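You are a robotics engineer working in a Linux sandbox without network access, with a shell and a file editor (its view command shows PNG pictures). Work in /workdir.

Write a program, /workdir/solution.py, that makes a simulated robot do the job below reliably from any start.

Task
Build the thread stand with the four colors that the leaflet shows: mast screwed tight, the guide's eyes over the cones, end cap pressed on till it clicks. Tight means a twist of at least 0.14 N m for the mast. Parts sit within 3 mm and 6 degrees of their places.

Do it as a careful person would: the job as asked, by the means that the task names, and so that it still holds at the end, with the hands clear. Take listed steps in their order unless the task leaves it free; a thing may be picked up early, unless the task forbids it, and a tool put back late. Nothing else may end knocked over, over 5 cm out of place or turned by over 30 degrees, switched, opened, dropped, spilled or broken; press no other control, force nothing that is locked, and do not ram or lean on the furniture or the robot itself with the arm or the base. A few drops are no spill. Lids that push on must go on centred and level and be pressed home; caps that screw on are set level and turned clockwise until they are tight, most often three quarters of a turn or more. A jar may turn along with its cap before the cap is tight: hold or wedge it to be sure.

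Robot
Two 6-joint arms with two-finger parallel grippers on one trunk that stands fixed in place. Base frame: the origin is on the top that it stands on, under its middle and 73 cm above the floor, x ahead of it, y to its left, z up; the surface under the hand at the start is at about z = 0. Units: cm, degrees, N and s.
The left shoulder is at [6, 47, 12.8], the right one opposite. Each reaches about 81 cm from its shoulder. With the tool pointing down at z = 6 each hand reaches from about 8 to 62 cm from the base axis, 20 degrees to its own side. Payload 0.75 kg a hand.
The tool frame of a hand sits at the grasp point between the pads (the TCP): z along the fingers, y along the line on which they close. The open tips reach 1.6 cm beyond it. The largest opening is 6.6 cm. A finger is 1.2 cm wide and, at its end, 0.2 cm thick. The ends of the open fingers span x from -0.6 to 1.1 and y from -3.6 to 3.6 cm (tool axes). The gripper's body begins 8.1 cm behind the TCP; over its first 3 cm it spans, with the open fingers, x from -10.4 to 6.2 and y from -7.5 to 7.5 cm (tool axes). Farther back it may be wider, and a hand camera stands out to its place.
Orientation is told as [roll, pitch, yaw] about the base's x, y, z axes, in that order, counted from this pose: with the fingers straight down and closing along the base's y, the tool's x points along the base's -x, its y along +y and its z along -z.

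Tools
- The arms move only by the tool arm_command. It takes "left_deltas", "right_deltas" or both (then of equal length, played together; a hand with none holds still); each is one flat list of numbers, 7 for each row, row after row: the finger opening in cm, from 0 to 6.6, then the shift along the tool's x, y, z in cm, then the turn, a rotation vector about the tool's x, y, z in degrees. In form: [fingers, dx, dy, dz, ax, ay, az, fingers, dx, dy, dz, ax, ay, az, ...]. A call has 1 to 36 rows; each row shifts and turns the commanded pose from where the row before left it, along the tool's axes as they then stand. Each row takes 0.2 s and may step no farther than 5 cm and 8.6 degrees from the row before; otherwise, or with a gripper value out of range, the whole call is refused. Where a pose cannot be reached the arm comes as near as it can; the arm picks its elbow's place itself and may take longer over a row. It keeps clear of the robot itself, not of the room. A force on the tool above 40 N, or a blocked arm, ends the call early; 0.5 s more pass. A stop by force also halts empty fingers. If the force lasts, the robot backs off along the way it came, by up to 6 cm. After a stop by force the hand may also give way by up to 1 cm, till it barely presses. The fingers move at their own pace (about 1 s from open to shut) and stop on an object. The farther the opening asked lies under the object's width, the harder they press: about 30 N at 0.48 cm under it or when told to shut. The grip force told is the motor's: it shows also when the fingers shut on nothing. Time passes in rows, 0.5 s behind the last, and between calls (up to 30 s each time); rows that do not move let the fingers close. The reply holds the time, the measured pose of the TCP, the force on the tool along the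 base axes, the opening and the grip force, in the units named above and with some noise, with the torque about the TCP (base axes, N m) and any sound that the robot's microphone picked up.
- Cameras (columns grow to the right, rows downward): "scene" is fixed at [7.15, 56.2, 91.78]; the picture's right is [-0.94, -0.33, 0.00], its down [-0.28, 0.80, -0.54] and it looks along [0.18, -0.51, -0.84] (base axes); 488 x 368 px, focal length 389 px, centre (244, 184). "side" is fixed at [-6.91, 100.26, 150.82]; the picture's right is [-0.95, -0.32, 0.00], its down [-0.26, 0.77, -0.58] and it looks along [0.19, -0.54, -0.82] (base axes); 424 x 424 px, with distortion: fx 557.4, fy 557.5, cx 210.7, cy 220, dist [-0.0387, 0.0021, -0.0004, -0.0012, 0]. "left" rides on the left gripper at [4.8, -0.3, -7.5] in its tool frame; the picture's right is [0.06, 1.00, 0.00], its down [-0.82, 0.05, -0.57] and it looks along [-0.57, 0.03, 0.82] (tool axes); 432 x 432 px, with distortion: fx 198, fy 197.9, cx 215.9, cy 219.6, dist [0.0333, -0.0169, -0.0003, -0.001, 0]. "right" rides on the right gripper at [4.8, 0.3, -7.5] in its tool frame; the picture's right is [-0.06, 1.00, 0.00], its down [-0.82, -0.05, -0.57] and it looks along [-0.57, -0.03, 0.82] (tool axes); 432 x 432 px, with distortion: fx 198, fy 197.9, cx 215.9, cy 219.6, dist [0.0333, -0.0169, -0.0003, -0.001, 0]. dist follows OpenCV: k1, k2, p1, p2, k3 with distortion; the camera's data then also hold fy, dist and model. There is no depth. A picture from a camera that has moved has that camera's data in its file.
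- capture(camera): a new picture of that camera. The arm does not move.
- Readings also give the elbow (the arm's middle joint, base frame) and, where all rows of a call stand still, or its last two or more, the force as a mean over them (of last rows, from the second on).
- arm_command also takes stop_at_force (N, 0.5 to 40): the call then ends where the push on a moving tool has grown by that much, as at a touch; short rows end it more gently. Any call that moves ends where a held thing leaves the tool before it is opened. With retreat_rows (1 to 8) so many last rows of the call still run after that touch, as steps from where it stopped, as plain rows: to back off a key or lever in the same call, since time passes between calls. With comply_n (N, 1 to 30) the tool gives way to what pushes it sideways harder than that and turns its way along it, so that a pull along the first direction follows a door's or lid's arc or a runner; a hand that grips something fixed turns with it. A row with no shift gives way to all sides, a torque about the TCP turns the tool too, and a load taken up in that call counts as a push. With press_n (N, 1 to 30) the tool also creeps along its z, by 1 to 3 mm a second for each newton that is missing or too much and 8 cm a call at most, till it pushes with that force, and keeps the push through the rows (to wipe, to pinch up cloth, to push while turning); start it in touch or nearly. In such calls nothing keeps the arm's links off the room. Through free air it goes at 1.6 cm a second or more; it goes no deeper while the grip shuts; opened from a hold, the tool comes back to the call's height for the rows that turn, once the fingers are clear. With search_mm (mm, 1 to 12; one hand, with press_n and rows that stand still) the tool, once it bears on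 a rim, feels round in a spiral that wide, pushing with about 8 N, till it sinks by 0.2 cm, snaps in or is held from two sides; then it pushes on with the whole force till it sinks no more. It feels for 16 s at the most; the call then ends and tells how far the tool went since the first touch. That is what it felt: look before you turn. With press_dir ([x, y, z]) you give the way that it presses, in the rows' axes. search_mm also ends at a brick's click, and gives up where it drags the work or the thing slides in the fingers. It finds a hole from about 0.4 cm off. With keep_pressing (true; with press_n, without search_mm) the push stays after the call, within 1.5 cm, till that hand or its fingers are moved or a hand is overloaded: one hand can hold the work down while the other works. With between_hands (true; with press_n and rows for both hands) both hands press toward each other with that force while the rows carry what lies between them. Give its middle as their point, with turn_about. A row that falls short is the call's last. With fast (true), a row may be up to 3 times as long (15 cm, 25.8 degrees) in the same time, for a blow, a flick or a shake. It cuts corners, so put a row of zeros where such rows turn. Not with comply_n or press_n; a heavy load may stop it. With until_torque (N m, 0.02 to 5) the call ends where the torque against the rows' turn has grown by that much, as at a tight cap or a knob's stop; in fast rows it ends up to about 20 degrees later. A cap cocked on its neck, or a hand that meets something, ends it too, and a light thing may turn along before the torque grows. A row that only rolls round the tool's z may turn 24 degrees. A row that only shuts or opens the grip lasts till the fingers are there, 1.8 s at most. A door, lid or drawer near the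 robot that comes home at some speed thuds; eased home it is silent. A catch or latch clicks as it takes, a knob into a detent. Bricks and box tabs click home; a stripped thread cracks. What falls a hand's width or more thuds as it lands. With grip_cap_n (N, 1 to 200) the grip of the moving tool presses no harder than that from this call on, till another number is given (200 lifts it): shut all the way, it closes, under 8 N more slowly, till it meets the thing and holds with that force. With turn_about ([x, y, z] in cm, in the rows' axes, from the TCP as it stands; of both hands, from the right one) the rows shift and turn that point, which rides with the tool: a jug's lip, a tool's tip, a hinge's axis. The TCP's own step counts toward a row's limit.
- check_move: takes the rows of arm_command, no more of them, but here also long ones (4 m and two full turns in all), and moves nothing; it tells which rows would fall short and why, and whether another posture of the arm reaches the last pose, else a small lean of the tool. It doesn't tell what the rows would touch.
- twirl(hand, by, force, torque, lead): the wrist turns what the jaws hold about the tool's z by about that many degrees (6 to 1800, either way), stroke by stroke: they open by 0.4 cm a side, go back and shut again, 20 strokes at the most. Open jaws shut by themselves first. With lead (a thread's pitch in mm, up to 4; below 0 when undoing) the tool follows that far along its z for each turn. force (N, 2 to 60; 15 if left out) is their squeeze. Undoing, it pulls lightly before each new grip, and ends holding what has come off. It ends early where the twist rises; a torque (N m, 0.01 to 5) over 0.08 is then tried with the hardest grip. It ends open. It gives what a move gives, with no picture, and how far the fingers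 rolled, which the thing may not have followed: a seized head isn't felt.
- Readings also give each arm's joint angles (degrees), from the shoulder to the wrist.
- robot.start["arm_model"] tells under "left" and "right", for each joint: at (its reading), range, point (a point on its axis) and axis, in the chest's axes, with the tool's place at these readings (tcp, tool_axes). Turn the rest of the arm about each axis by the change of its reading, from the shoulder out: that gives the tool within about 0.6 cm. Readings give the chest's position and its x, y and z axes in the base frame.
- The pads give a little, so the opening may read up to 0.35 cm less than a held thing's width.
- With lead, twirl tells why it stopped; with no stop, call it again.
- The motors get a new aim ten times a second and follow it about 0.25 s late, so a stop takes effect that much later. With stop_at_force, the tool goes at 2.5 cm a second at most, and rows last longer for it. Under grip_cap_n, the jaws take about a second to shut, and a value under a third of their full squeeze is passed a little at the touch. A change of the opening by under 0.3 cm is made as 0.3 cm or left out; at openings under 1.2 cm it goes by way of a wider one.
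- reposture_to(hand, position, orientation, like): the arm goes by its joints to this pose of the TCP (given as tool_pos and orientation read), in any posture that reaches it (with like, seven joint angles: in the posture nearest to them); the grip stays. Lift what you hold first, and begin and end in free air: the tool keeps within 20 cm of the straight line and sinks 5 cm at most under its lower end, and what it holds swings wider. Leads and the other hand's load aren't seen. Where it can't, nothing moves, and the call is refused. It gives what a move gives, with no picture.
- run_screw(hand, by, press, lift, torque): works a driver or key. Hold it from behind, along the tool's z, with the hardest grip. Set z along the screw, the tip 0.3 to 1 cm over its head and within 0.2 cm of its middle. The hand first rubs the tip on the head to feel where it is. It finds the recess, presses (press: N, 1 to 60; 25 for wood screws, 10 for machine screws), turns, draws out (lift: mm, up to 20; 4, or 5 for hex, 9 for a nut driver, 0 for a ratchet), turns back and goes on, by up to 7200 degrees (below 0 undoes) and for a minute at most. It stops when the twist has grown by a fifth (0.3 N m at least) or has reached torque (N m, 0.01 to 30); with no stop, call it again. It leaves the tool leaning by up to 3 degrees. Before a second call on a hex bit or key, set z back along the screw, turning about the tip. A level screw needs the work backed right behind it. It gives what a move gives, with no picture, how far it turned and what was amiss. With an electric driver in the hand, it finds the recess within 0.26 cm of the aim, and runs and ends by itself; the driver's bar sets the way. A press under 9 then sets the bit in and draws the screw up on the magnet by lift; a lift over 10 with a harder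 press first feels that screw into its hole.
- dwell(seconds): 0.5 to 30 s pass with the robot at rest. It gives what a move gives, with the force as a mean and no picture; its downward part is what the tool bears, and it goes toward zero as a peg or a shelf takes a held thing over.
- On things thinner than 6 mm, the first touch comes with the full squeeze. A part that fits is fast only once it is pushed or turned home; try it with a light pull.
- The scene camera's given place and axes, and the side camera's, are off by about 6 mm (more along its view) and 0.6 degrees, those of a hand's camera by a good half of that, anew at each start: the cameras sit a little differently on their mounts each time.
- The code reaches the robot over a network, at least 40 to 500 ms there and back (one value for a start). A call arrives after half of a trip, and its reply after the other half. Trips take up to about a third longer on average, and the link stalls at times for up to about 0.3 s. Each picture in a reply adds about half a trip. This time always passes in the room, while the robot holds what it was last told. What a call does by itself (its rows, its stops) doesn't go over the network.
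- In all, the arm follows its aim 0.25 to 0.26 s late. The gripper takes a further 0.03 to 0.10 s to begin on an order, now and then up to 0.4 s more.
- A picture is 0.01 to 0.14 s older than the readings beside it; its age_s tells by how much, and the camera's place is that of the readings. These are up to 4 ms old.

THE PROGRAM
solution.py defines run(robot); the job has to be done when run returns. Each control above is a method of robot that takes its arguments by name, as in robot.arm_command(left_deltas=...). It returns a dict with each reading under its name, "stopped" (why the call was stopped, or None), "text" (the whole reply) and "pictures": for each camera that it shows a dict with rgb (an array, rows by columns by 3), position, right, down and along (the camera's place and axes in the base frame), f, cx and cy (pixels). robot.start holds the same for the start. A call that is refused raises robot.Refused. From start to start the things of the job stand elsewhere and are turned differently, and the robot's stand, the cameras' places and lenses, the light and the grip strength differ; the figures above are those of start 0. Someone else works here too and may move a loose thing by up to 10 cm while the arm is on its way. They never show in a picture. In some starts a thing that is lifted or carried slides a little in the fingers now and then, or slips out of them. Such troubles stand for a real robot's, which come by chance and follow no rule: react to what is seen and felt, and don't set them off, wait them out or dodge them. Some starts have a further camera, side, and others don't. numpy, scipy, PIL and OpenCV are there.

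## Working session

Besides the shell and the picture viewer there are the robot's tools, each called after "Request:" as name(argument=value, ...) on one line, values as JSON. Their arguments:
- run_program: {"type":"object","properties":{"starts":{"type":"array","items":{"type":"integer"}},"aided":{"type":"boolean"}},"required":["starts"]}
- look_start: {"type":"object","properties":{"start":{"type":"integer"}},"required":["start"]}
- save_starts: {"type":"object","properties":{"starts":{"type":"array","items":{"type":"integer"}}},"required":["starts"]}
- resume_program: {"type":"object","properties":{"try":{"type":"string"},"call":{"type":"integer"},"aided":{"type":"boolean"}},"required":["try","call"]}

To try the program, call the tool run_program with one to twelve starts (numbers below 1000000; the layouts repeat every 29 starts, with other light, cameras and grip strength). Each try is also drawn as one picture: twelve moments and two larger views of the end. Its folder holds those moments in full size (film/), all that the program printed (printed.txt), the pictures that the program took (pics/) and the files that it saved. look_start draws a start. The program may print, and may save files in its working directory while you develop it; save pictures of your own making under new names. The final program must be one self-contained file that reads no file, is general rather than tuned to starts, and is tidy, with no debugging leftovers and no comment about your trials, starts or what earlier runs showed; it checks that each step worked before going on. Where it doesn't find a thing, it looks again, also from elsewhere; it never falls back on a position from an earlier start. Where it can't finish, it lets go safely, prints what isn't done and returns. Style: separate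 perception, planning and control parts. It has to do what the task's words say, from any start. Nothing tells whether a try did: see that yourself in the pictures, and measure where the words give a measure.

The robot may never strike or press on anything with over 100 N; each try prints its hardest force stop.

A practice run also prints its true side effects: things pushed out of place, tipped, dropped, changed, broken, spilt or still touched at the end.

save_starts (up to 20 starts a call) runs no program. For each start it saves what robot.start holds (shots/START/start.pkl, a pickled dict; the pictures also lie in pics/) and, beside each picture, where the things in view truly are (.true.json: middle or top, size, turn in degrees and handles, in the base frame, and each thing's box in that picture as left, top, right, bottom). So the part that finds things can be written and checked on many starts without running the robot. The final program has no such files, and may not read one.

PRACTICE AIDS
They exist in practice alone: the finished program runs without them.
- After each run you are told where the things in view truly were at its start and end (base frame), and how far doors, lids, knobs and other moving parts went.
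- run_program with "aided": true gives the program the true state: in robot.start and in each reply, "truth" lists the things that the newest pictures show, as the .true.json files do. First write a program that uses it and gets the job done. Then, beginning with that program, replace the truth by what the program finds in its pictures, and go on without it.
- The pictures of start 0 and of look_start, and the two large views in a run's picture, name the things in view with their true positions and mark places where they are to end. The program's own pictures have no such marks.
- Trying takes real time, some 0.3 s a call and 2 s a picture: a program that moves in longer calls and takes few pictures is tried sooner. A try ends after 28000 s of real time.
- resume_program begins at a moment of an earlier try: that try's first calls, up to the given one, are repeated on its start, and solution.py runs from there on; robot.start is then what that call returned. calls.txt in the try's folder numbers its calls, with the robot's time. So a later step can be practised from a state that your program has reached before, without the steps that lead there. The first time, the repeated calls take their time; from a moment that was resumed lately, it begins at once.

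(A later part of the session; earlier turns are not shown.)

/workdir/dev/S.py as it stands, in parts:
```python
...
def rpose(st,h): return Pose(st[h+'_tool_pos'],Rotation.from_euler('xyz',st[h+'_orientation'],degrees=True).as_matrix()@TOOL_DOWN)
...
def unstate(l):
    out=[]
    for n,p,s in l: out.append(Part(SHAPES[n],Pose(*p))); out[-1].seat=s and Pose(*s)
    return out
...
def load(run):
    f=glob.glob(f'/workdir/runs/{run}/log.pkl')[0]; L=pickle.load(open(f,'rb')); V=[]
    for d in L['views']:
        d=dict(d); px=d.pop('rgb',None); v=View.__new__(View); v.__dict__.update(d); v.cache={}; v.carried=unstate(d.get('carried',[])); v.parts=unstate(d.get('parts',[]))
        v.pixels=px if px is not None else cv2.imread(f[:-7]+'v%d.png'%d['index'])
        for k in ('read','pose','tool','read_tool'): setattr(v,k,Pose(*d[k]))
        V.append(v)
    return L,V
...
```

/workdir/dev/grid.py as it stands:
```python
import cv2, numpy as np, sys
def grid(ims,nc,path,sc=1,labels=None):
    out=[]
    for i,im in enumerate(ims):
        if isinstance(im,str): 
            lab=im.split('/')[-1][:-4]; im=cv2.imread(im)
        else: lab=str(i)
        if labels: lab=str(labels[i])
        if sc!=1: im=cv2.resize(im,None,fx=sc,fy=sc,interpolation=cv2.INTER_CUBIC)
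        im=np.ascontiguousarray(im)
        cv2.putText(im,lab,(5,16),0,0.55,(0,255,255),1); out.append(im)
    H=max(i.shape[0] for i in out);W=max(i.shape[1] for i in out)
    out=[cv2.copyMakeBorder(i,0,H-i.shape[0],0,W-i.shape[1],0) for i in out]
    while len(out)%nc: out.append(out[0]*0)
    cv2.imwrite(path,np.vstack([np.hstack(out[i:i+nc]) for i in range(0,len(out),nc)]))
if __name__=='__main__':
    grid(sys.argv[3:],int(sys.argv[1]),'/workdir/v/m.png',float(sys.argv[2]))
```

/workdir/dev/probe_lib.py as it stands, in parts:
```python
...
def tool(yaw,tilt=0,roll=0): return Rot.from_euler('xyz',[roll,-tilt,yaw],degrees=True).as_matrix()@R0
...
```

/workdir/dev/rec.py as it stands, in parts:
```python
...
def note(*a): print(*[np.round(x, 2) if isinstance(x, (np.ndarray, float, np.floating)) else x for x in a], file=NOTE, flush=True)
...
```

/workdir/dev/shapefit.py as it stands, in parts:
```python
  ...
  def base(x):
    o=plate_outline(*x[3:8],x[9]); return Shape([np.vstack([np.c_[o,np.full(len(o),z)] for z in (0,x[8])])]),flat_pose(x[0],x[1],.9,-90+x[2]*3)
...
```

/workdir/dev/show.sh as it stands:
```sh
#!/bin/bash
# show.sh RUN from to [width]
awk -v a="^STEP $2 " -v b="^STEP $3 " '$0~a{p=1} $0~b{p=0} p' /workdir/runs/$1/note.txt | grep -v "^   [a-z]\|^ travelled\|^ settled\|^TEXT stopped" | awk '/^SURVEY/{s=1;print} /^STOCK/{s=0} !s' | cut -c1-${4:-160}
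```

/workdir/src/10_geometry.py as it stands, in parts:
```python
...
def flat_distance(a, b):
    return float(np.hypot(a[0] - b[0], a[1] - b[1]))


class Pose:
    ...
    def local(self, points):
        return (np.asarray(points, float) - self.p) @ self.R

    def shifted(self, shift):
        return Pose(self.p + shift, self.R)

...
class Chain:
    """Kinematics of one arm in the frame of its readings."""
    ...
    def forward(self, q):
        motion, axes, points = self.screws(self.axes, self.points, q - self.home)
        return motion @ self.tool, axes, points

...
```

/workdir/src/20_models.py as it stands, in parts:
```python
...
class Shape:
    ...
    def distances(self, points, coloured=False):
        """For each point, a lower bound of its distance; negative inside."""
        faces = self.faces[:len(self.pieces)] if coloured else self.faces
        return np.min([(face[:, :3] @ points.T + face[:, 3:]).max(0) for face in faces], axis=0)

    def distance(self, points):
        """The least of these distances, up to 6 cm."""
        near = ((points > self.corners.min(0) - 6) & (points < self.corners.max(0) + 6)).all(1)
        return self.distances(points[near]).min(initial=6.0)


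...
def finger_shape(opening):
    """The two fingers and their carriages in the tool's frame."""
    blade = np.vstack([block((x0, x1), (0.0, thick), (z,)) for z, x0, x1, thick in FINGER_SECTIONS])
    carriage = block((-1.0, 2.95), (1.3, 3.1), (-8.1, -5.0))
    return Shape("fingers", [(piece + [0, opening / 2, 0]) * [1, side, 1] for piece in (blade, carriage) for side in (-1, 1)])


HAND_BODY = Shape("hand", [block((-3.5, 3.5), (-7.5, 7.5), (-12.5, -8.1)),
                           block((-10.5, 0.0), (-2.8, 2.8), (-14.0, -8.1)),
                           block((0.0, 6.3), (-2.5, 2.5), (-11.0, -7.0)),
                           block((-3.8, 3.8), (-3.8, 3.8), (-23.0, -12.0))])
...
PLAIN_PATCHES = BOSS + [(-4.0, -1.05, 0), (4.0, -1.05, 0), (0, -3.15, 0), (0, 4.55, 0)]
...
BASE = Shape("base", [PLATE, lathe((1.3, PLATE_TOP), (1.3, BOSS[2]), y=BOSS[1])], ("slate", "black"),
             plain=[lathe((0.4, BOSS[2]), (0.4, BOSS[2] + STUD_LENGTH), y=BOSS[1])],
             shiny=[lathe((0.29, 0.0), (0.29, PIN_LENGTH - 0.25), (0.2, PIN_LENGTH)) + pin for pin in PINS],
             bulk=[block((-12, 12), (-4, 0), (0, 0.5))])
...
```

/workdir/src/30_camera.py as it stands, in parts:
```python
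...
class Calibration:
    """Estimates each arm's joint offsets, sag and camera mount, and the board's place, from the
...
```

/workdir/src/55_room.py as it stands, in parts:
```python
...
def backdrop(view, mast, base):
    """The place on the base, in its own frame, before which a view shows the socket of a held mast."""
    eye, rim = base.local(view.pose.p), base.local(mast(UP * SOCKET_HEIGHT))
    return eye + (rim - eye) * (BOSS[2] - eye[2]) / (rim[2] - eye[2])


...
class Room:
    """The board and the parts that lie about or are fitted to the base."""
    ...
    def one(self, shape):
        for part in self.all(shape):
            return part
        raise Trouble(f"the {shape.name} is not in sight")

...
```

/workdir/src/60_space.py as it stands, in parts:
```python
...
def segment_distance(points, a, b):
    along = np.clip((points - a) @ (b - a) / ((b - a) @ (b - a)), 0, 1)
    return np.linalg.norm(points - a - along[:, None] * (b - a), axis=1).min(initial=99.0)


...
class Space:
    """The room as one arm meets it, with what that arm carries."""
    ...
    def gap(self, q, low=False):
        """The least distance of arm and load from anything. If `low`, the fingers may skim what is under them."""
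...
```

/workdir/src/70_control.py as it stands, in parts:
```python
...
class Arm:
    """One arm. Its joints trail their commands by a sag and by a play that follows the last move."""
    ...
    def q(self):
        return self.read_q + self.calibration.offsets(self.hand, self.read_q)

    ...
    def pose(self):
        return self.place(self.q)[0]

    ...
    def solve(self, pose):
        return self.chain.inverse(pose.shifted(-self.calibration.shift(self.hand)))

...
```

```bash
cd /workdir && awk '/^STEP 8 /{p=1} /^SCREW/{p=0} p' runs/039_start119/note.txt | grep -v "^   [a-z]" | awk '/^SURVEY/{s=1;print} /^STOCK/{s=0} !s' | cut -c1-170 | grep -v " n1 " | head -70
```

```text
STEP 8 mast MB 267
PICK mast left lean 22 p[27.77 36.51  2.51] t0.3/21 y-0.8 q [ 26. -37. 126.  -1.  69.   2.]
  #324 475.8s  r n13 [24.88, -35.47, 33.24] [0.8, -1.9, 21.4] F[4.0, 2.3, 3.2] T[0.07, -0.19, -0.04] g5.93/0 
 travelled right [-0.33  0.01  0.25]
  #325 477.7s  l n6 [24.52, 37.88, 27.36] [-3.5, -17.9, -17.8] F[2.3, -1.3, 4.0] T[0.07, 0.24, 0.02] g4.63/0 
 travelled left [-0.19  0.04  0.06]
 refit mast v107 1 p[27.73 36.56  2.51] t0.2/-36 y-0.8 moved [-0.04  0.06  0.01] 0.93/152 
  #327 479.7s  l n5 [26.84, 36.9, 21.85] [-3.8, -17.0, -16.8] F[-0.1, -0.5, 4.0] T[0.14, 0.2, 0.0] g4.63/0 
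 settled 0 [ 0.13 -0.08  0.07]
  #328 481.2s  l n2 [26.88, 36.88, 21.7] [-3.8, -17.1, -16.7] F[0.5, -0.7, 4.9] T[-0.08, 0.21, -0.03] g2.50/25 
  #329 483.1s  l n6 [26.74, 36.96, 25.52] [-3.7, -17.3, -17.1] F[-3.0, 2.0, -4.3] T[-0.13, -0.22, -0.04] g2.50/25 
 load v108 slid [-0.07 -0.17 -0.02] turned [-0.55  0.32  0.21] 0.99/74 WIDE  g2.50
INSERT left q [66. 33. 43. -3. 83.  9.]
  #331 488.7s  l n17 [29.96, -3.82, 25.72] [-3.7, -17.1, -50.8] F[-5.4, 11.5, -7.8] T[-0.11, 0.02, -0.04] g2.50/25 
 travelled left [-0.29 -0.09 -0.39]
 blind v109 g2.50
TROUBLE the base is not where it was ['do', 'fit', 'outer', 'insert', 'aim']
 blind v110 g2.50
SURVEY 0
STOCK 14 board [34.7  -3.37 -0.75] 
  #353 528.0s  r n10 [24.95, -35.71, 33.34] [0.9, -2.0, 21.7] F[4.1, 2.2, 3.9] T[0.16, -0.15, 0.02] g6.60/0 
 travelled right [-0.26 -0.22  0.36]
INSERT left q [65. 33. 43. -1. 83.  4.]
  #354 532.2s  l n16 [30.24, -3.86, 24.95] [-4.7, -16.4, -55.8] F[-6.0, 11.3, -7.1] T[-0.05, 0.06, -0.04] g2.50/25 
 travelled left [ 0.02 -0.09 -1.18]
 blind v119 g2.50
  #356 534.2s  l n5 [30.63, 1.05, 24.84] [-5.2, -16.4, -55.3] F[5.9, -11.3, 4.4] T[0.14, 0.12, -0.04] g2.50/25 
 load v120 slid [-0.03  0.   -0.06] turned [ 0.18 -0.35 -0.06] 0.93/69 WIDE  g2.50
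 refit base v120 1 p[26.44 -3.68  0.89] t0.0/-154 y-114.2 moved [0.01 0.   0.05] 0.99/155 
  #358 537.5s  l n8 [30.07, -3.57, 25.33] [-4.0, -18.4, -55.7] F[-0.5, 2.5, -0.4] T[0.03, -0.01, -0.01] g2.50/24 
FEEL False off [0.03 0.03] h [0.88 0.66 0.22 0.21 0.12 0.02 0.16 0.03 0.04 0.06 0.05] side [0.03 0.02 0.2  0.19 0.29 0.29 0.22 0.05 0.09 0.09 0.12] Fz -1.5
  #369 547.9s  l n4 [30.29, -3.8, 25.94] [-4.0, -17.7, -55.7] F[-7.1, 12.5, -6.9] T[-0.23, -0.02, -0.01] g2.50/26 
 blind v121 g2.50
TROUBLE the base is not where it was ['do', 'fit', 'outer', 'insert', 'aim']
 blind v122 g2.50
SURVEY 1
STOCK 14 board [34.7  -3.36 -0.74] 
  #391 587.2s  r n10 [24.87, -35.68, 33.36] [0.9, -2.1, 21.7] F[4.4, 2.2, 3.5] T[0.17, -0.13, 0.04] g6.60/0 
 travelled right [-0.33 -0.19  0.39]
INSERT left q [66. 33. 42. -2. 84.  7.]
  #392 591.6s  l n17 [30.53, -3.71, 25.14] [-4.1, -16.3, -52.2] F[-4.8, 12.0, -5.1] T[-0.12, -0.07, -0.04] g2.50/24 
 travelled left [ 0.28  0.05 -0.93]
 blind v131 g2.50
TROUBLE the base is not where it was ['do', 'fit', 'outer', 'insert', 'aim']
 blind v132 g2.50
SURVEY 2
STOCK 14 board [34.69 -3.36 -0.74] 
  #414 631.0s  r n10 [24.89, -35.69, 33.33] [0.9, -2.5, 21.4] F[4.1, 2.0, 4.4] T[0.06, -0.06, 0.03] g6.60/0 
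 travelled right [-0.31 -0.2   0.35]
INSERT left q [65. 33. 42.  2. 84. -4.]
  #415 635.1s  l n16 [30.39, -3.81, 24.89] [-4.9, -16.2, -62.0] F[-6.1, 12.2, -7.7] T[-0.1, -0.01, -0.03] g2.50/25 
 travelled left [ 0.19 -0.02 -1.21]
 blind v141 g2.50
  #417 637.7s  l n5 [30.67, 0.94, 24.96] [-5.6, -16.6, -61.4] F[1.6, -2.6, 2.7] T[0.2, 0.18, -0.02] g0.00/20 stopped in row 5 (left hand): the held thing left the tool; t
TEXT stopped in row 5 (left hand): the held thing left the tool; the commanded pose is now the measured one
TROUBLE stopped in row 5 (left hand): the held thing left the tool; the commanded pose is now the measured one ['insert', 'aim', 'slide', 'follow', 'send']
  #419 639.7s  l n2 [30.7, 0.94, 25.02] [-5.7, -16.7, -61.3] F[-0.2, 0.4, -3.9] T[-0.06, -0.08, 0.0] g0.00/20 
  #420 641.0s  l n2 [30.7, 0.94, 25.06] [-5.7, -16.8, -61.3] F[3.0, -5.8, 0.3] T[0.09, -0.02, 0.01] g2.00/0 
SURVEY 3
STOCK 15 board [34.71 -3.36 -0.76] 
SEATED mast p[ 0.09 -0.09 -0.02] t0.3/-134 y-0.0
```

```bash
cd /workdir && cat src/60_space.py
```

```text
# ======================================================================================
# Planning: postures and free paths
# ======================================================================================
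EASY_POSTURE = np.array([[-150, 150], [-95, 64], [20, 170], [-130, 130], [14, 118], [-165, 165]])
POSTURE_MARGIN = np.array([6, 6, 12, 6, 6, 6])
BACK_OFF = 6.0


def segment_distance(points, a, b):
    along = np.clip((points - a) @ (b - a) / ((b - a) @ (b - a)), 0, 1)
    return np.linalg.norm(points - a - along[:, None] * (b - a), axis=1).min(initial=99.0)


def strain(q):
    """How awkward a posture is: a stretched elbow, a twisted or straight wrist and joints near their limits."""
    spare = np.minimum(q - EASY_POSTURE[:, 0], EASY_POSTURE[:, 1] - q) / POSTURE_MARGIN
    return ((max(0, 45 - q[2]) / 10) ** 2 + (q[3] / 45) ** 2 + (max(0, 30 - q[4]) / 8) ** 2 + (q[5] / 110) ** 2
            + 16 * max(0, 1 - spare.min()) ** 2)


def joint_distance(a, b):
    """About how far, in cm, the hand goes between two postures."""
    return np.abs((b - a) * [0.9, 0.9, 0.7, 0.35, 0.4, 0.25]).max(-1)


def joint_path(corners):
    steps = [np.linspace(a, b, int(joint_distance(a, b) / 1.2) + 2)[1:] for a, b in zip(corners, corners[1:])]
    return np.vstack([corners[0]] + steps)


def joint_steps(path, parts):
    """A path with each of its steps cut into parts."""
    return np.vstack([np.linspace(a, b, parts, endpoint=False) for a, b in zip(path, path[1:])])


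class Space:
    """The room as one arm meets it, with what that arm carries."""

    def __init__(self, room, arm, opening, load=None, ignore=None, extra=()):
        self.arm, self.board, self.load, self.leaflets = arm, room.board, load, room.all(LEAFLET)
        clouds = [part.pose(part.shape.cloud) for part in room.others(ignore) if part.shape is not LEAFLET]
        self.obstacles = np.vstack([TRUNK.cloud[::3], *extra, *clouds])
        self.tall = self.obstacles[self.obstacles[:, 2] > 9]
        self.fingers = finger_shape(round(opening, 1))

    def posture(self, pose):
        """Joint angles for a tool pose, or None where it isn't in easy reach."""
        q = self.arm.solve(pose)
        if q is None or (q < EASY_POSTURE[:, 0]).any() or (q > EASY_POSTURE[:, 1]).any():
            return None
        return q

    def gap(self, q, low=False):
        """The least distance of arm and load from anything. If `low`, the fingers may skim what is under them."""
        tool, joints = self.arm.place(q)
        body, fingers = tool(HAND_BODY.corners), tool(self.fingers.corners)
        hand = np.vstack([body, fingers])
        local = tool.local(self.obstacles)
        skim = (fingers[:, 2] - ground_height(self.board, fingers)).min()
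        beside = local[self.obstacles[:, 2] > fingers[:, 2].min() - 0.1] if low else local
        gaps = [HAND_BODY.distance(local), self.fingers.distance(beside) + 0.6 * low,
                (body[:, 2] - ground_height(self.board, body)).min(), 6.0 if low and skim > 0 else skim,
                flat_distance(tool.p, joints[1]) - 12, ([68, 88] - np.abs(hand[:, :2])).min(),
                segment_distance(self.tall, joints[3], joints[4]) - 4.5,
                segment_distance(self.tall, joints[2], joints[3]) - 3.5,
                segment_distance(self.tall, joints[1], joints[2]) - 3.5]
        if self.load:
            pose = tool @ self.load.pose
            corners = pose(self.load.shape.corners[::4])
            hand = np.vstack([hand, corners])
            gaps += [self.load.shape.distance(pose.local(self.obstacles)),
                     (corners[:, 2] - ground_height(self.board, corners)).min()]
        return min(gaps + [LEAFLET.distance(leaflet.pose.local(hand)) - 0.5 for leaflet in self.leaflets])

    def backed(self, pose, distance=BACK_OFF):
        """A tool pose drawn back along the fingers, leaning outward as far as it takes to reach it; or None."""
        back = pose @ Pose((0, 0, -distance))
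        outward = cross(unit((pose.p - self.arm.chain.shoulder) * [1, 1, 0]), UP)
        options = (back.turned(outward * lean) for lean in range(0, 21, 4))
        return next((option for option in options if self.posture(option) is not None), None)

    def best(self, options, rise, limit=np.inf):
        """Of (cost, tool pose) options to work at and `rise` (a vector) above, the least awkward: (cost, pose)."""
        rated = []
        for cost, pose in options:
            top = self.posture(pose.shifted(rise))
            q = None if top is None else self.posture(pose)
            if q is not None:
                rated.append((cost + max(strain(q), strain(top)), pose, q, top))
        best = (limit, None)
        for cost, pose, q, top in sorted(rated, key=lambda option: option[0]):
            if cost >= best[0]:
                break
            gap = self.gap(q, low=True)
            back = self.backed(pose) if gap > 0.8 else None
            if back:
                gap = min([gap] + [self.gap(way, low=True) for way in (top, (q + top) / 2, self.posture(back))])
                if gap > 0.8 and cost + max(0, 3 - gap) ** 2 < best[0]:
                    best = (cost + max(0, 3 - gap) ** 2, pose)
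        return best if best[1] else (np.inf, None)

    def _lifted(self, q, height):
        """This posture with the hand raised, and drawn in toward the shoulder as far as needed."""
        pose = self.arm.place(q)[0]
        inward = unit((self.arm.chain.shoulder - pose.p) * [1, 1, 0])
        options = (self.posture(pose.raised(height).shifted(inward * back)) for back in range(0, 18, 3))
        return next((found for found in options if found is not None), None)

    def _waypoints(self, start, goal):
        """Postures over both ends and scattered about the way between them."""
        found = [self._lifted(end, height) for end in (start, goal) for height in (4, 8, 13, 19, 26)]
        chance = np.random.default_rng(0)
        for share in np.linspace(0, 1, 90):
            pose = self.arm.place(start + share * (goal - start))[0]
            if self.load is not None and self.load.shape in (MAST, GUIDE):
                pose = Pose(pose.p, swing((pose @ self.load.pose).axis, UP) @ pose.R)
            found.append(self.posture(pose.shifted(chance.uniform((-18, -18, -2), (18, 18, 14)))))
        return [q for q in found if q is not None]

    def route(self, start, goal, clearance):
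        """A short path between two postures that keeps a clearance, less only near its ends; or None."""
        ends = [min(clearance, self.gap(q)) - 0.15 for q in (start, goal)]

        def clear(q):
            ramps = (end + 0.1 * clearance * max(0, joint_distance(at, q) - 5) for end, at in zip(ends, (start, goal)))
            return self.gap(q) >= min(clearance, *ramps)

        def free(a, b):
            return all(clear(q) for q in np.random.default_rng(0).permutation(joint_path([a, b])))

        if free(start, goal):
            return joint_path([start, goal])
        nodes = np.array([start, goal] + [q for q in self._waypoints(start, goal) if clear(q)])
        lengths, checked = joint_distance(nodes[:, None], nodes[None]) + 6.0, set()
        while True:
            before, order = dijkstra(lengths, indices=1, return_predecessors=True)[1], [0]
            if before[0] < 0:
                return None
            while order[-1] != 1:
                order.append(before[order[-1]])
            for a, b in zip(order, order[1:]):
                if (a, b) not in checked and not free(nodes[a], nodes[b]):
                    lengths[a, b] = lengths[b, a] = 0
                    break
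                checked.add((a, b))
            else:
                return joint_path(nodes[order])
```

```bash
cd /workdir/dev && cat > t100.py <<'E'
from S import *
def world(run,mark):
    L,V=load(run); st=L['start']; C=Calibration({h:Chain(st,h) for h in('left','right')}); s=L['marks'][mark][1]; C.x,C.mean,C.info=s['cal']
    room=Room(C); room.parts=unstate(s['parts']); arms=[Arm(h,C) for h in('left','right')]
    for a,(a.way,a.aim,_,a.grip,a.width,l) in zip(arms,s['arms']): a.load=l and unstate(l)[0]
    return L,V,room,arms
if __name__=='__main__':
    L,V,room,arms=world('039_start119','insert8'); arm=arms[0]
    for i in (109,119,121,131,141):
        v=V[i]; room.parts=v.parts; sp=Space(room,arm,2.5,arm.load); base=room.one(BASE)
        shifts=(PLAIN_PATCHES-backdrop(v,v.tool@arm.load.pose,base.pose))@base.pose.R.T
        print(i,'foot',base.pose.local((v.tool@arm.load.pose).p),arm.solve(v.tool))
        for s in shifts:
            qs=[arm.solve(v.tool.shifted(s*k)) for k in(.5,1)]
            print('  ',s,[None if q is None else (round(q[2]),round(sp.gap(q),2)) for q in qs])
E
python3 t100.py
```

```text
109 foot [0.04 3.36 5.42] [66.55 36.14 32.52 -2.86 90.86  9.14]
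   [0.14 5.26 0.  ] [(48, np.float64(1.57)), (58, np.float64(0.68))]
   [-3.13 -2.04 -0.  ] [(29, np.float64(1.65)), (24, np.float64(0.46))]
   [-3.41  2.47 -0.  ] [(45, np.float64(1.6)), (53, np.float64(0.18))]
   [ 3.62 -0.67  0.  ] [(19, np.float64(1.65)), None]
119 foot [-0.07  3.29  4.64] [65.26 36.48 33.42  0.12 90.24  3.38]
   [0.45 4.97 0.  ] [(47, np.float64(1.57)), (57, np.float64(0.86))]
   [-2.82 -2.33 -0.  ] [(29, np.float64(0.84)), (21, np.float64(0.66))]
   [-3.1   2.18 -0.  ] [(44, np.float64(1.4)), (52, np.float64(0.38))]
   [ 3.93 -0.96  0.  ] [(15, np.float64(0.89)), None]
121 foot [-0.09  3.8   5.61] [65.53 36.04 32.38 -0.87 90.5   3.6 ]
   [-0.26  5.47  0.  ] [(48, np.float64(1.74)), (59, np.float64(0.76))]
   [-3.53 -1.83 -0.  ] [(31, np.float64(1.85)), (29, np.float64(0.6))]
   [-3.81  2.68 -0.  ] [(46, np.float64(1.68)), (55, np.float64(0.09))]
   [ 3.22 -0.47  0.  ] [(22, np.float64(1.83)), None]
131 foot [-0.4   3.55  4.81] [65.52 36.97 32.08 -1.59 91.18  6.96]
   [-0.05  4.77  0.  ] [(46, np.float64(1.65)), (56, np.float64(0.73))]
   [-3.31 -2.54 -0.  ] [(27, np.float64(1.03)), (16, np.float64(0.67))]
   [-3.6   1.97 -0.  ] [(43, np.float64(1.38)), (52, np.float64(0.31))]
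   [ 3.44 -1.17  0.  ] [None, None]
141 foot [-0.4   3.37  4.55] [64.3  37.46 31.73  2.38 91.56 -3.25]
   [0.37 4.71 0.  ] [(46, np.float64(1.58)), (55, np.float64(0.96))]
   [-2.89 -2.59 -0.  ] [(26, np.float64(0.76)), None]
   [-3.18  1.92 -0.  ] [(43, np.float64(1.39)), (51, np.float64(0.46))]
   [ 3.85 -1.22  0.  ] [None, None]
```

```bash
cd /workdir && dev/show.sh 039_start120 8 9 170 | grep -v " n1 " | head -32; dev/show.sh 039_start117 8 9 170 | grep -v " n1 " | grep -B12 -A8 TROUBLE
```

```text
STEP 8 mast MB 268
PICK mast left lean 8 p[27.76 41.53  2.59] t0.4/-128 y-0.4 q [ 17. -31. 120.  -2.  83.   8.]
  #228 392.3s  r n12 [24.93, -36.37, 33.39] [-3.2, -0.4, 19.0] F[4.0, 3.0, 4.0] T[0.06, -0.18, 0.01] g5.99/0 
  #229 394.5s  l n6 [26.23, 42.43, 28.08] [5.2, -6.0, -10.2] F[3.7, -1.1, 4.8] T[0.01, 0.21, 0.0] g4.58/0 
 refit mast v67 1 p[27.67 41.59  2.52] t0.2/-108 y-0.4 moved [-0.1   0.05 -0.07] 0.93/158 
  #231 397.2s  l n5 [27.11, 42.46, 22.18] [5.0, -4.1, -11.6] F[0.3, -0.7, 3.0] T[0.1, 0.15, 0.0] g4.58/0 
  #232 398.9s  l n2 [27.19, 42.43, 22.14] [4.9, -4.3, -11.6] F[-1.1, 0.6, 2.7] T[-0.14, -0.15, 0.0] g2.49/27 
  #233 401.4s  l n6 [27.24, 42.5, 25.95] [4.5, -4.3, -11.2] F[-0.3, -0.4, 0.3] T[0.12, 0.16, 0.0] g0.70/27 stopped in row 6 (left hand): the held thing left the tool; the
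TROUBLE stopped in row 6 (left hand): the held thing left the tool; the commanded pose is now the measured one ['outer', 'pick', 'slide', 'follow', 'send']
 load v68 slid [0.31 0.01 3.33] turned [-0.32  0.48  0.04] 0.93/155 WIDE  g0.70
  #236 406.1s  l n5 [27.22, 42.51, 29.63] [4.3, -4.9, -11.2] F[-3.7, 1.5, -6.1] T[-0.02, -0.22, 0.03] g0.70/26 
SURVEY 0
STOCK 14 board [34.97  1.8  -0.35] 
  #255 446.7s  r n10 [25.05, -36.57, 33.53] [-3.4, -0.4, 19.6] F[3.7, 1.7, 3.6] T[0.15, -0.16, 0.04] g6.57/0 
PUTDOWN left p[32.01  9.82 23.9 ] t172.7/-62 y120.0
  #256 449.8s  l n10 [32.13, 10.62, 27.46] [3.4, -3.2, -61.6] F[-5.3, 7.8, -5.4] T[0.23, 0.07, 0.05] g0.70/27 
 load v77 slid [-0.04 -0.06 -0.03] turned [ 0.25  0.2  -0.03] 0.90/69 WIDE  g0.70
  #258 453.3s  l n4 [32.21, 10.73, 24.35] [4.1, -4.1, -62.3] F[7.4, -8.6, 3.5] T[0.21, 0.05, -0.02] g0.70/27 
  #259 455.1s  l n4 [32.12, 10.68, 23.68] [3.4, -4.4, -61.9] F[5.2, -8.5, 6.2] T[0.28, 0.07, 0.01] g0.70/27 
  #260 456.4s  l n2 [32.12, 10.68, 23.69] [3.4, -4.5, -61.9] F[3.2, -4.4, 3.1] T[0.25, 0.11, 0.01] g0.70/27 
  #261 458.0s  l n2 [32.08, 10.64, 23.68] [3.2, -4.5, -61.9] F[1.7, -1.4, 0.8] T[0.05, -0.03, 0.01] g2.20/0 
  #262 460.2s  l n6 [31.77, 11.29, 29.62] [3.0, -4.5, -60.8] F[-6.1, 7.7, -7.3] T[-0.13, -0.16, -0.01] g2.20/0 
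 refit mast v78 1 p[31.77  9.61  0.9 ] t0.0/-49 y-51.1 moved [-0.02  0.1   0.  ] 0.87/130 
PICK mast left lean 8 p[31.77  9.61  0.9 ] t0.0/-49 y-51.1 q [56. 14. 76. -1. 82.  7.]
  #264 462.7s  l n4 [31.44, 11.12, 26.4] [4.7, -5.6, -50.9] F[6.3, -9.0, 4.7] T[0.11, 0.14, 0.0] g4.62/0 
 refit mast v79 1 p[31.75  9.62  0.9 ] t0.0/-141 y-51.1 moved [-0.01  0.01  0.  ] 0.88/150 
  #266 465.4s  l n5 [31.85, 10.49, 20.76] [4.5, -5.6, -51.5] F[0.6, -0.6, 2.3] T[0.19, 0.09, -0.04] g4.62/0 
  #268 468.3s  l n2 [31.97, 10.52, 20.18] [4.8, -4.9, -51.5] F[-0.3, 1.5, 2.9] T[0.03, -0.02, -0.01] g2.47/27 
  #269 470.5s  l n6 [32.03, 10.55, 24.06] [5.0, -4.9, -51.4] F[-4.4, 8.0, -5.9] T[-0.16, -0.08, -0.04] g2.47/27 
 load v80 slid [-0.02 -0.03 -0.  ] turned [-0.1   0.07  0.01] 0.91/60 WIDE  g2.47
INSERT left q [62. 28. 49. -1. 96.  3.]
  #271 474.4s  l n6 [30.0, 2.86, 27.61] [4.1, -4.9, -59.3] F[-5.8, 11.5, -8.4] T[-0.15, -0.13, 0.03] g2.47/27 
  #334 626.4s {'grip_cap_n': 200} l n2 [20.97, 4.34, 23.25] [-0.4, 2.7, 128.6] F[-1.2, 4.4, -3.2] T[-0.16, -0.15, 0.01] g4.63/0 
  #335 634.7s  l n36 [20.98, 4.08, 24.06] [-3.8, 0.1, 33.9] F[1.3, -2.4, -0.2] T[0.16, 0.02, -0.01] g4.63/0 
  #336 637.0s  l n7 [20.97, 4.03, 24.11] [-2.6, 2.9, 78.3] F[0.3, -4.1, -0.5] T[-0.18, -0.03, -0.01] g4.63/0 
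  #339 642.1s {'grip_cap_n': 12} l n2 [20.94, 4.3, 23.74] [-1.9, 2.0, 78.6] F[-0.3, 0.0, -2.4] T[-0.1, -0.14, 0.02] g2.52/10 
  #340 651.5s {'until_torque': 0.1} l n36 [20.96, 4.34, 23.86] [2.1, 2.1, 173.5] F[-0.5, 1.1, -2.9] T[0.01, 0.04, 0.06] g2.52/10 
  #341 653.9s {'until_torque': 0.1} l n7 [20.96, 4.29, 23.88] [0.1, 3.1, 128.5] F[1.7, -4.4, -0.1] T[0.2, -0.01, 0.11] g2.52/10 
  #342 655.3s  l n2 [20.95, 4.3, 23.88] [0.1, 3.1, 128.4] F[1.0, -5.4, 0.6] T[0.06, 0.08, -0.01] g2.52/10 
  #343 656.9s {'grip_cap_n': 200} l n2 [20.95, 4.3, 23.89] [0.1, 3.1, 128.4] F[1.1, -4.3, 1.2] T[0.08, 0.05, 0.0] g4.63/0 
  #344 665.1s  l n36 [20.65, 4.19, 23.55] [-3.0, -0.2, 33.8] F[1.0, -3.6, 2.0] T[0.15, 0.09, 0.0] g4.63/0 
  #345 667.5s  l n7 [20.66, 4.2, 23.57] [-2.3, 1.9, 78.4] F[0.9, -2.3, 1.6] T[0.11, 0.1, -0.01] g4.63/0 
  #347 671.4s {'grip_cap_n': 12} l n2 [20.9, 4.16, 23.87] [-3.2, 2.1, 78.2] F[0.6, -3.7, 2.7] T[0.25, 0.2, 0.02] g2.54/10 
  #348 679.0s {'until_torque': 0.1} l n36 [21.68, 5.24, 24.65] [1.5, -3.1, -55.5] F[-2.6, 5.2, -1.4] T[-0.16, -0.15, -0.03] g0.00/19 stopped in row 19 (left hand): the he
TROUBLE stopped in row 19 (left hand): the held thing left the tool; the commanded pose is now the measured one ['do', 'outer', 'screw', 'follow', 'send']
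  #350 681.6s  l n2 [21.51, 5.28, 24.64] [1.4, -2.7, -55.8] F[-0.9, -1.1, 0.3] T[0.19, 0.0, 0.01] g0.00/18 
  #351 683.5s  l n2 [20.94, 5.13, 24.91] [1.3, -3.1, -56.7] F[-4.2, 2.6, -2.4] T[0.17, 0.01, -0.04] g2.04/1 
  #352 685.8s  l n6 [20.8, 5.13, 31.58] [1.1, -4.2, -56.6] F[-4.0, 10.1, -7.5] T[-0.22, 0.01, -0.04] g1.99/0 
SURVEY 0
STOCK 15 board [33.7   2.05  0.26] 
SEATED mast p[ 0.11 -0.09  0.01] t0.4/-90 y141.5
SCREW
  #380 737.2s  r n10 [25.28, -36.04, 33.49] [0.2, -2.2, 22.3] F[5.2, 1.2, 3.9] T[0.11, -0.12, 0.01] g6.60/0 
```

```bash
cd /workdir/dev && sed -n '/^class Chain/,$p' ../src/10_geometry.py && cat > t101.py <<'E'
from t100 import *
L,V,room,arms=world('039_start115','step10'); arm=arms[0]
for n,k,r in L['calls']:
    if n in (457,461,503,507,641,645,647):
        arm.note(r); tool,axes,J=arm.chain.forward(arm.read_q); B=tool(HAND_BODY.cloud)
        print(n,arm.read_q,'J',J[:3].round(1).tolist(),'col %.1f'%segment_distance(B,J[0]*[1,1,0],J[1]),'upper %.1f'%segment_distance(B,J[1],J[2]), 'fing %.1f'%segment_distance(tool(finger_shape(4.2).cloud),J[0]*[1,1,0],J[1]), 'wrist %.1f'%segment_distance(J[4][None],J[1],J[2]), 'flat %.1f'%flat_distance(tool.p,J[1]))
        print('    ',r['text'].split('\n')[-3:])
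E
python3 t101.py
```

```text
class Chain:
    """Kinematics of one arm in the frame of its readings."""
    JOINTS = [0, 1, 3, 4, 5, 6]

    def __init__(self, start, hand):
        model = start["arm_model"][hand]
        chest = Pose(start["chest position"], np.array(start["chest axes"]).T)
        self.home = np.array(model["at"])[self.JOINTS]
        self.limits = np.array(model["range"])[self.JOINTS]
        self.points = chest(np.array(model["point"])[self.JOINTS])
        self.axes = unit(np.array(model["axis"])[self.JOINTS] @ chest.R.T)
        u, _, vt = np.linalg.svd(np.array(model["tool_axes"]).T)
        self.tool = chest @ Pose(model["tcp"], u @ vt)
        self.shoulder = self.points[1]
        self.wrist = self.tool.local(self.points[4])

    @staticmethod
    def screws(axes, points, angles):
        """The motion made by turning about each axis in turn, and the axes as it leaves them."""
        R, p = np.eye(3), np.zeros(3)
        new_axes, new_points = np.empty((6, 3)), np.empty((6, 3))
        for j in range(6):
            new_axes[j], new_points[j] = R @ axes[j], R @ points[j] + p
            turn = rot(axes[j] * angles[j])
            p, R = p + R @ (points[j] - turn @ points[j]), R @ turn
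        return Pose(p, R), new_axes, new_points

    def forward(self, q):
        motion, axes, points = self.screws(self.axes, self.points, q - self.home)
        return motion @ self.tool, axes, points

    def inverse(self, pose):
        """Joint angles for a tool pose (elbow up, wrist not flipped), or None if it is too far."""
        waist, lift, bend, twist, pitch, roll = self.axes
        upper, fore = self.points[2] - self.shoulder, self.points[4] - self.points[2]
        goal = pose(self.wrist) - self.shoulder
        cosine = (goal @ goal - upper @ upper - fore @ fore) / (2 * np.sqrt((upper @ upper) * (fore @ fore)))
        if abs(cosine) >= 1:
            return None
        turn = np.zeros(6)
        bent, pitched = angle_about(bend, upper, fore), angle_about(pitch, twist, roll)
        turn[0] = angle_about(waist, upper + fore, goal)
        turn[2] = np.sign(bent) * np.degrees(np.arccos(cosine)) - bent
        turn[1] = angle_about(lift, upper + rot(bend * turn[2]) @ fore, rot(-waist * turn[0]) @ goal)
        rest = (rot(waist * turn[0]) @ rot(lift * turn[1]) @ rot(bend * turn[2])).T @ pose.R @ self.tool.R.T
        turn[4] = np.sign(pitched) * angle_between(twist, rest @ roll) - pitched
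        turn[3] = angle_about(twist, rot(pitch * turn[4]) @ roll, rest @ roll)
        turn[5] = angle_about(roll, pitch, (rot(twist * turn[3]) @ rot(pitch * turn[4])).T @ rest @ pitch)
        return wrap(self.home + turn)

    @staticmethod
    def jacobian(axes, points, point):
        """Turn (degrees) and shift (cm) of a point on the tool for a degree of each joint."""
        return np.vstack([axes.T, np.radians(cross(axes, point - points)).T])
457 [ -40.33  -28.43  154.63   26.47   53.92 -102.1 ] J [[6.0, 47.0, 8.0], [6.0, 47.0, 12.8], [-0.9, 41.1, 42.0]] col 8.2 upper 8.2 fing 9.6 wrist 17.9 flat 17.7
     ["left joints allow a turn about the tool's z of: [70.0, -270.0]", 'chest position: [-0.0, -0.0, 12.78]', 'chest axes: [[1.0, 0.0, 0.0], [0.0, 1.0, 0.0], [0.0, 0.0, 1.0]]']
461 [ -40.34  -28.36  154.77   26.52   53.79 -102.13] J [[6.0, 47.0, 8.0], [6.0, 47.0, 12.8], [-0.9, 41.2, 42.0]] col 8.1 upper 8.1 fing 9.6 wrist 17.8 flat 17.6
     ["left joints allow a turn about the tool's z of: [70.0, -270.0]", 'chest position: [-0.0, -0.0, 12.78]', 'chest axes: [[1.0, 0.0, 0.0], [0.0, 1.0, 0.0], [0.0, 0.0, 1.0]]']
503 [ -39.59  -25.55  154.21   26.88   52.96 -106.56] J [[6.0, 47.0, 8.0], [6.0, 47.0, 12.8], [0.2, 42.2, 42.4]] col 8.7 upper 8.7 fing 10.1 wrist 18.1 flat 17.9
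     ["left joints allow a turn about the tool's z of: [60.0, -280.0]", 'chest position: [-0.0, -0.0, 12.78]', 'chest axes: [[1.0, 0.0, 0.0], [0.0, 1.0, 0.0], [0.0, 0.0, 1.0]]']
507 [ -39.58  -25.51  154.5    26.96   52.76 -106.71] J [[6.0, 47.0, 8.0], [6.0, 47.0, 12.8], [0.2, 42.2, 42.4]] col 8.6 upper 8.6 fing 10.0 wrist 17.9 flat 17.8
     ["left joints allow a turn about the tool's z of: [60.0, -280.0]", 'chest position: [-0.0, -0.0, 12.78]', 'chest axes: [[1.0, 0.0, 0.0], [0.0, 1.0, 0.0], [0.0, 0.0, 1.0]]']
641 [ -36.75  -20.07  156.35   30.04   45.96 -108.81] J [[6.0, 47.0, 8.0], [6.0, 47.0, 12.8], [2.2, 44.2, 43.0]] col 8.7 upper 8.7 fing 10.3 wrist 17.2 flat 18.1
     ["left joints allow a turn about the tool's z of: [0.0, -40.0]", 'chest position: [-0.0, -0.0, 12.78]', 'chest axes: [[1.0, 0.0, 0.0], [0.0, 1.0, 0.0], [0.0, 0.0, 1.0]]']
645 [ -36.62  -20.1   156.45   29.9    45.95 -108.71] J [[6.0, 47.0, 8.0], [6.0, 47.0, 12.8], [2.2, 44.2, 43.0]] col 8.6 upper 8.6 fing 10.2 wrist 17.1 flat 18.1
     ["left joints allow a turn about the tool's z of: [0.0, -40.0]", 'chest position: [-0.0, -0.0, 12.78]', 'chest axes: [[1.0, 0.0, 0.0], [0.0, 1.0, 0.0], [0.0, 0.0, 1.0]]']
647 [ -36.05  -29.03  152.15   25.23   57.04 -101.08] J [[6.0, 47.0, 8.0], [6.0, 47.0, 12.8], [-1.6, 41.5, 41.9]] col 8.8 upper 8.8 fing 10.2 wrist 18.9 flat 18.1
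     ["left joints allow a turn about the tool's z of: [70.0, -270.0]", 'chest position: [-0.0, -0.0, 12.78]', 'chest axes: [[1.0, 0.0, 0.0], [0.0, 1.0, 0.0], [0.0, 0.0, 1.0]]']
```

```bash
cd /workdir/dev && python3 - <<'E'
import glob,re,numpy as np
T=[]
for f in sorted(glob.glob('/workdir/runs/03[0-9]_start*/note.txt')):
    last=''
    for l in open(f):
        if l.startswith(('PICK','INSERT','PUTDOWN','SCREW','DOME','ALIGN','SURVEY','STEP')): last=l.strip()[:110]
        if l.startswith((' settled',' travelled')):
            v=np.array([float(x) for x in re.search(r'\[([^\]]*)\]',l).group(1).split()])
            T.append((l.split()[0],v,f.split('/')[3],last))
for k,th in (('settled',.4),('travelled',1.25)):
    x=[t for t in T if t[0]==k]; print(k,len(x),np.percentile([np.linalg.norm(t[1]) for t in x],[50,90,99]).round(2))
    for t in sorted(x,key=lambda t:-np.linalg.norm(t[1]))[:16]:
        if np.linalg.norm(t[1])>th: print('  ',t[1],t[2],t[3])
E
cat > t102.py <<'E'
from t100 import *
import os
R=[]
for d in sorted(glob.glob('/workdir/runs/03[4-9]_start*/log.pkl')):
    L=pickle.load(open(d,'rb')); st=L['start']; ch={h:Chain(st,h) for h in('left','right')}; best=(99,)
    for n,k,r in L['calls']:
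        for h in ch:
            if h+'_deltas' in k:
                tool=rpose(r,h); s=ch[h].shoulder
                if flat_distance(tool.p,s)<26:
                    dd=HAND_BODY.distance(tool.local(np.linspace(s*[1,1,0],s,5))*1.0) if 0 else HAND_BODY.distances(tool.local(np.linspace(s*[1,1,0],s,5))).min()
                    best=min(best,(round(dd,1),round(segment_distance(tool(HAND_BODY.cloud),s*[1,1,0],s),1),n,h,r[h+'_tool_pos'],r[h+'_orientation']))
    R.append((best,d.split('/')[3]))
for r in sorted(R)[:14]: print(r)
print(ch['left'].limits)
E
python3 t102.py
```

```text
settled 1177 [0.11 0.2  0.56]
   [-0.9   0.82  3.39] 039_start115 PICK end cap left lean 20 p[23.37 50.43 -0.01] t0.0/-28 y-0.0 q [ -34.  -22.  159.   30.   42. -100.]
   [-0.86  0.88  3.33] 039_start115 PICK end cap left lean 20 p[23.36 50.42 -0.01] t0.0/179 y0.0 q [ -35.  -21.  158.   30.   43. -103.]
   [-0.75  0.78  2.69] 039_start115 PICK end cap left lean 20 p[23.37 50.44 -0.01] t0.0/-171 y-0.0 q [ -35.  -20.  157.   29.   44. -107.]
   [-0.73  0.73  2.64] 039_start115 PICK end cap left lean 20 p[23.36 50.43 -0.01] t0.0/-170 y-0.0 q [ -35.  -20.  158.   29.   44. -107.]
   [-0.03  0.17 -1.45] 030_start20 SCREW
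   [0.07 0.09 1.01] 038_start103 SCREW
   [-0.02 -0.14  0.67] 035_start28 SCREW
   [-0.07  0.03  0.65] 035_start28 SCREW
   [-0.41 -0.09  0.5 ] 035_start28 PICK end cap left lean 20 p[23.48 50.43 -0.02] t0.0/-145 y-0.0 q [ -35.  -18.  157.   29.   45. -111.]
   [-0.07  0.18 -0.56] 034_start27 SCREW
   [-0.09 -0.31 -0.46] 033_start14 SCREW
   [-0.29  0.07  0.47] 039_start115 PICK end cap left lean 20 p[23.4  50.45 -0.02] t0.0/-172 y-0.0 q [ -35.  -19.  157.   29.   44. -108.]
   [ 0.09  0.09 -0.54] 033_start21 SCREW
   [ 0.09 -0.02  0.53] 039_start115 SCREW
   [-0.11  0.04 -0.51] 033_start25 SCREW
   [-0.16 -0.07 -0.48] 034_start6 SCREW
travelled 2566 [0.42 0.78 1.16]
   [-0.74 -0.62 -1.76] 034_start11 INSERT left q [ 68.  26.  50.   4. 105.  58.]
   [-0.18  0.41 -1.4 ] 039_start117 INSERT right q [68. 42. 50.  0. 78. -8.]
   [-0.05  0.11 -1.46] 034_start15 PICK blue cone right lean 0 p[ 43.05 -16.76   0.9 ] t0.0/-123 y0.0 q [39. 27. 80. -0. 73. -3.]
   [-0.49 -0.01 -1.35] 034_start6 PICK thread guide left lean 10 p[46.27  1.19  0.93] t0.0/-148 y-91.3 q [53. 51. 48. -8. 75. 54.]
   [-0.08  0.3  -1.38] 033_start1 PICK thread guide left lean 10 p[36.63 -1.82  0.87] t0.0/-134 y90.2 q [58. 53. 43. -9. 78. 60.]
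   [-0.19  0.34 -1.35] 038_start103 PICK end cap left lean 20 p[ 13.72 -14.21  -0.06] t2.1/-109 y-96.6 q [84. 48. 57. -3. 57.  5.]
   [-0.48  0.1  -1.31] 039_start117 PICK thread guide left lean 10 p[36.68 -2.07  0.88] t0.0/65 y90.9 q [59. 54. 42. -9. 79. 61.]
   [-0.07  0.23 -1.36] 038_start112 SCREW
   [-0.4  -0.09 -1.28] 033_start24 PICK thread guide right lean 10 p[46.75 -1.29  1.  ] t0.7/166 y-96.3 q [54. 54. 42. -9. 79. 61.]
   [ 0.16 -0.18 -1.3 ] 030_start20 SCREW
   [-0.2   0.15 -1.29] 038_start101 PICK black cone left lean 20 p[ 13.68 -14.13  -0.01] t0.0/-43 y-88.3 q [82. 44. 55.  2. 62. -7.]
   [ 0.19 -0.16 -1.28] 034_start11 INSERT left q [ 71.  24.  53.  -2. 100.   2.]
   [-0.52 -0.12 -1.18] 039_start122 PICK thread guide left lean 10 p[46.3   1.24  0.93] t0.0/-25 y-91.3 q [53. 51. 47. -8. 75. 54.]
   [-0.21 -0.07 -1.26] 039_start117 PICK thread guide right lean 0 p[45.62 -9.95  0.95] t0.0/112 y-89.4 q [  45.   40.   69.   -0.   72. -135.]
   [-0.31  0.   -1.23] 035_start15 PICK blue cone right lean 0 p[ 43.03 -16.75   0.89] t0.0/-122 y0.0 q [39. 27. 80. -0. 73. -4.]
   [ 0.2   0.16 -1.23] 039_start114 INSERT left q [72. 42. 62. -8. 57. 22.]
((np.float64(4.6), np.float64(6.1), 497, 'left', [21.39, 48.4, 8.73], [-3.6, -24.3, 32.5]), '039_start115')
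((np.float64(4.8), np.float64(6.2), 481, 'left', [21.55, 48.58, 8.92], [-3.9, -24.5, 32.9]), '035_start28')
((np.float64(8.3), np.float64(10.5), 104, 'left', [25.42, 42.31, 3.82], [-2.6, -11.4, 32.6]), '035_start15')
((np.float64(8.4), np.float64(11.8), 100, 'left', [26.52, 41.85, 3.85], [-0.7, -11.6, 35.2]), '034_start23')
((np.float64(8.6), np.float64(11.8), 104, 'left', [26.62, 41.91, 3.84], [-0.8, -11.6, 36.1]), '039_start110')
((np.float64(9.1), np.float64(11.6), 106, 'left', [25.96, 42.72, 3.4], [-2.9, -2.5, 45.0]), '034_start15')
((np.float64(9.5), np.float64(12.7), 102, 'left', [26.11, 42.47, 9.64], [-3.3, -2.3, 44.1]), '038_start102')
((np.float64(9.6), np.float64(12.1), 125, 'left', [26.67, 41.81, 3.52], [-0.9, -11.7, 30.0]), '038_start110')
((np.float64(9.8), np.float64(12.1), 135, 'left', [26.55, 41.85, 3.81], [-0.3, -11.5, 29.4]), '035_start23')
((np.float64(10.3), np.float64(12.7), 104, 'left', [25.96, 37.3, 3.77], [-0.7, -11.9, 27.8]), '039_start113')
((np.float64(11.2), np.float64(17.7), 270, 'right', [13.47, -27.55, 6.35], [-1.6, 40.3, 120.2]), '039_start119')
((np.float64(12.3), np.float64(13.0), 105, 'left', [26.0, 37.17, 3.58], [-1.2, -12.0, 37.9]), '034_start26')
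((np.float64(12.9), np.float64(15.9), 203, 'right', [26.18, -38.02, 8.28], [1.0, 1.9, 53.2]), '034_start10')
((np.float64(13.0), np.float64(16.1), 78, 'left', [26.68, 33.45, 3.8], [4.8, -12.4, 23.3]), '039_start120')
[[-175.  175.]
 [-104.   70.]
 [   2.  178.]
 [-175.  175.]
 [-105.  126.]
 [-175.  175.]]
```

```bash
cd /workdir/dev && grep -A12 "#462 " ../runs/039_start115/note.txt | cut -c1-170; grep -B3 "#457 " ../runs/039_start115/note.txt | cut -c1-170; cat > t103.py <<'E'
from t100 import *
L=pickle.load(open('/workdir/runs/039_start115/log.pkl','rb'))
for n,k,r in L['calls']:
    if n in (457,458,641,642):
        print(n,np.reshape(k['left_deltas'],(-1,7))); print(r['text'][:1500] if n in (457,) else [l for l in r['text'].split('\n') if not l.startswith(('left_','right','chest','clock'))])
E
python3 t103.py
```

```text
  #462 774.0s  l n2 [22.85, 51.94, 5.53] [1.4, -21.2, -46.1] F[1.8, 1.9, 0.7] T[-0.13, 0.09, -0.07] g0.00/21 
TROUBLE the fingers did not close on the end cap as they should ['persist', 'do', 'fit', 'outer', 'pick']
  #463 775.0s {'grip_cap_n': 200} l n1 [22.85, 51.94, 5.52] [1.4, -21.2, -46.1] F[1.2, 1.6, 1.9] T[-0.11, 0.1, -0.08] g0.00/21 r n1 [25.27, -36.73, 33.4] [-2.6, -2.6, 16.
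  #464 776.2s  l n2 [22.84, 51.99, 5.53] [1.5, -21.2, -46.1] F[2.4, 1.0, -2.9] T[0.12, -0.07, 0.08] g0.00/22 
  #465 777.7s  l n2 [22.86, 51.99, 5.58] [1.6, -21.3, -46.2] F[1.0, 1.5, -2.8] T[0.05, -0.01, -0.01] g2.01/0 
  #466 779.7s  l n6 [21.41, 53.41, 11.48] [2.7, -21.3, -47.1] F[1.2, -0.8, -3.7] T[0.08, -0.08, 0.11] g2.01/0 
SURVEY 0
  #467 782.8s  l n11 [25.51, 35.7, 33.08] [-3.2, -1.1, -21.4] F[-3.0, 2.7, -5.6] T[-0.12, -0.11, -0.04] g2.01/0 
 travelled left [ 0.23  0.29 -0.05]
  #468 785.3s  l n8 [27.35, 16.42, 31.99] [-2.0, -0.5, -35.9] F[-4.9, 6.1, -6.2] T[-0.03, 0.01, 0.02] g6.60/0 
 travelled left [ 0.2  -0.04 -0.11]
  #469 787.7s  r n8 [28.27, -16.52, 31.2] [-3.0, -1.3, 31.7] F[-3.8, -6.2, -4.0] T[-0.16, 0.07, -0.04] g6.57/0 
 travelled right [ 0.54  0.21 -0.66]
  #455 766.3s  l n21 [22.51, 52.81, 8.13] [3.2, -20.6, -46.6] F[3.1, 2.1, -0.3] T[0.05, 0.03, -0.01] g4.20/0 
 travelled left [0.09 0.37 0.22]
 refit end cap v102 1 p[23.28 50.45  0.01] t0.4/150 y0.0 moved [-0.08  0.03  0.02] 0.76/35 0.98/44 
  #457 768.2s  l n5 [22.93, 51.95, 5.67] [1.5, -21.3, -46.2] F[0.4, 1.0, 3.1] T[-0.06, 0.07, -0.04] g4.20/0 
457 [[ 4.2   0.08 -0.27  1.16  1.66 -0.12 -0.32]
 [ 4.2   0.04 -0.16  1.49  0.28 -0.23 -0.2 ]
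 [ 4.2   0.08 -0.19  1.86  0.34 -0.23 -0.25]
 [ 4.2   0.05 -0.1   1.19  0.22 -0.15 -0.15]
 [ 4.2   0.04 -0.05  0.44  0.08 -0.   -0.07]]
clock: 768.2
left_tool_pos: [22.93, 51.95, 5.67]
left_orientation: [1.5, -21.3, -46.2]
left_contact_force: [0.4, 1.0, 3.1]
left_torque: [-0.06, 0.07, -0.04]
left_opening: 4.2
left_gripper_force: 0.0
left_joint angles: [-40.4, -28.4, 0.0, 154.7, 26.4, 53.8, -102.1]
left_elbow: [-0.91, 41.13, 42.0]
left hand out of reach, approached as far as the arm can: row 3 (row 3: the arm would meet the robot's body; short by 1.7 cm and 0.0 degrees)
right_tool_pos: [25.27, -36.73, 33.4]
right_orientation: [-2.6, -2.6, 16.8]
right_contact_force: [0.1, -0.1, 0.1]
right_torque: [-0.03, 0.01, 0.0]
right_opening: 5.97
right_gripper_force: 0.1
right_joint angles: [30.9, -24.2, 0.0, 93.2, -3.3, 109.1, 13.0]
right_elbow: [0.12, -50.51, 42.59]
left joints allow a turn about the tool's z of: [70.0, -270.0]
chest position: [-0.0, -0.0, 12.78]
chest axes: [[1.0, 0.0, 0.0], [0.0, 1.0, 0.0], [0.0, 0.0, 1.0]]
458 [[ 4.2   0.15  0.    0.64 -0.57 -0.46 -1.93]
 [ 4.2   0.34 -0.11  1.26 -1.03 -0.64 -3.41]
 [ 4.2   0.4  -0.15  0.94 -0.84 -0.22 -2.86]
 [ 4.2   0.18 -0.07  0.34 -0.32 -0.01 -1.1 ]]
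["left hand out of reach, approached as far as the arm can: row 1 (row 1: the arm would meet the robot's body; short by 0.7 cm and 2.0 degrees)", "left joints allow a turn about the tool's z of: [70.0, -270.0]"]
641 [[ 4.2   0.09 -0.26  1.18  1.69 -0.16 -0.39]
 [ 4.2   0.08 -0.14  1.52  0.36 -0.05 -0.31]
 [ 4.2   0.11 -0.17  1.9   0.44 -0.01 -0.39]
 [ 4.2   0.07 -0.09  1.22  0.28 -0.01 -0.24]
 [ 4.2   0.04 -0.05  0.45  0.11  0.04 -0.1 ]]
["left hand out of reach, approached as far as the arm can: row 5 (row 5: the arm would meet the robot's body; short by 0.3 cm and 0.0 degrees)", "left joints allow a turn about the tool's z of: [0.0, -40.0]"]
642 [[ 4.2   0.08  0.07  0.31 -0.55 -0.28 -1.55]
 [ 4.2   0.03  0.02  0.19 -0.29 -0.15 -0.76]]
["left hand out of reach, approached as far as the arm can: row 1 (row 1: the arm would meet the robot's body; short by 0.3 cm and 2.0 degrees)", "left joints allow a turn about the tool's z of: [0.0, -40.0]"]
```

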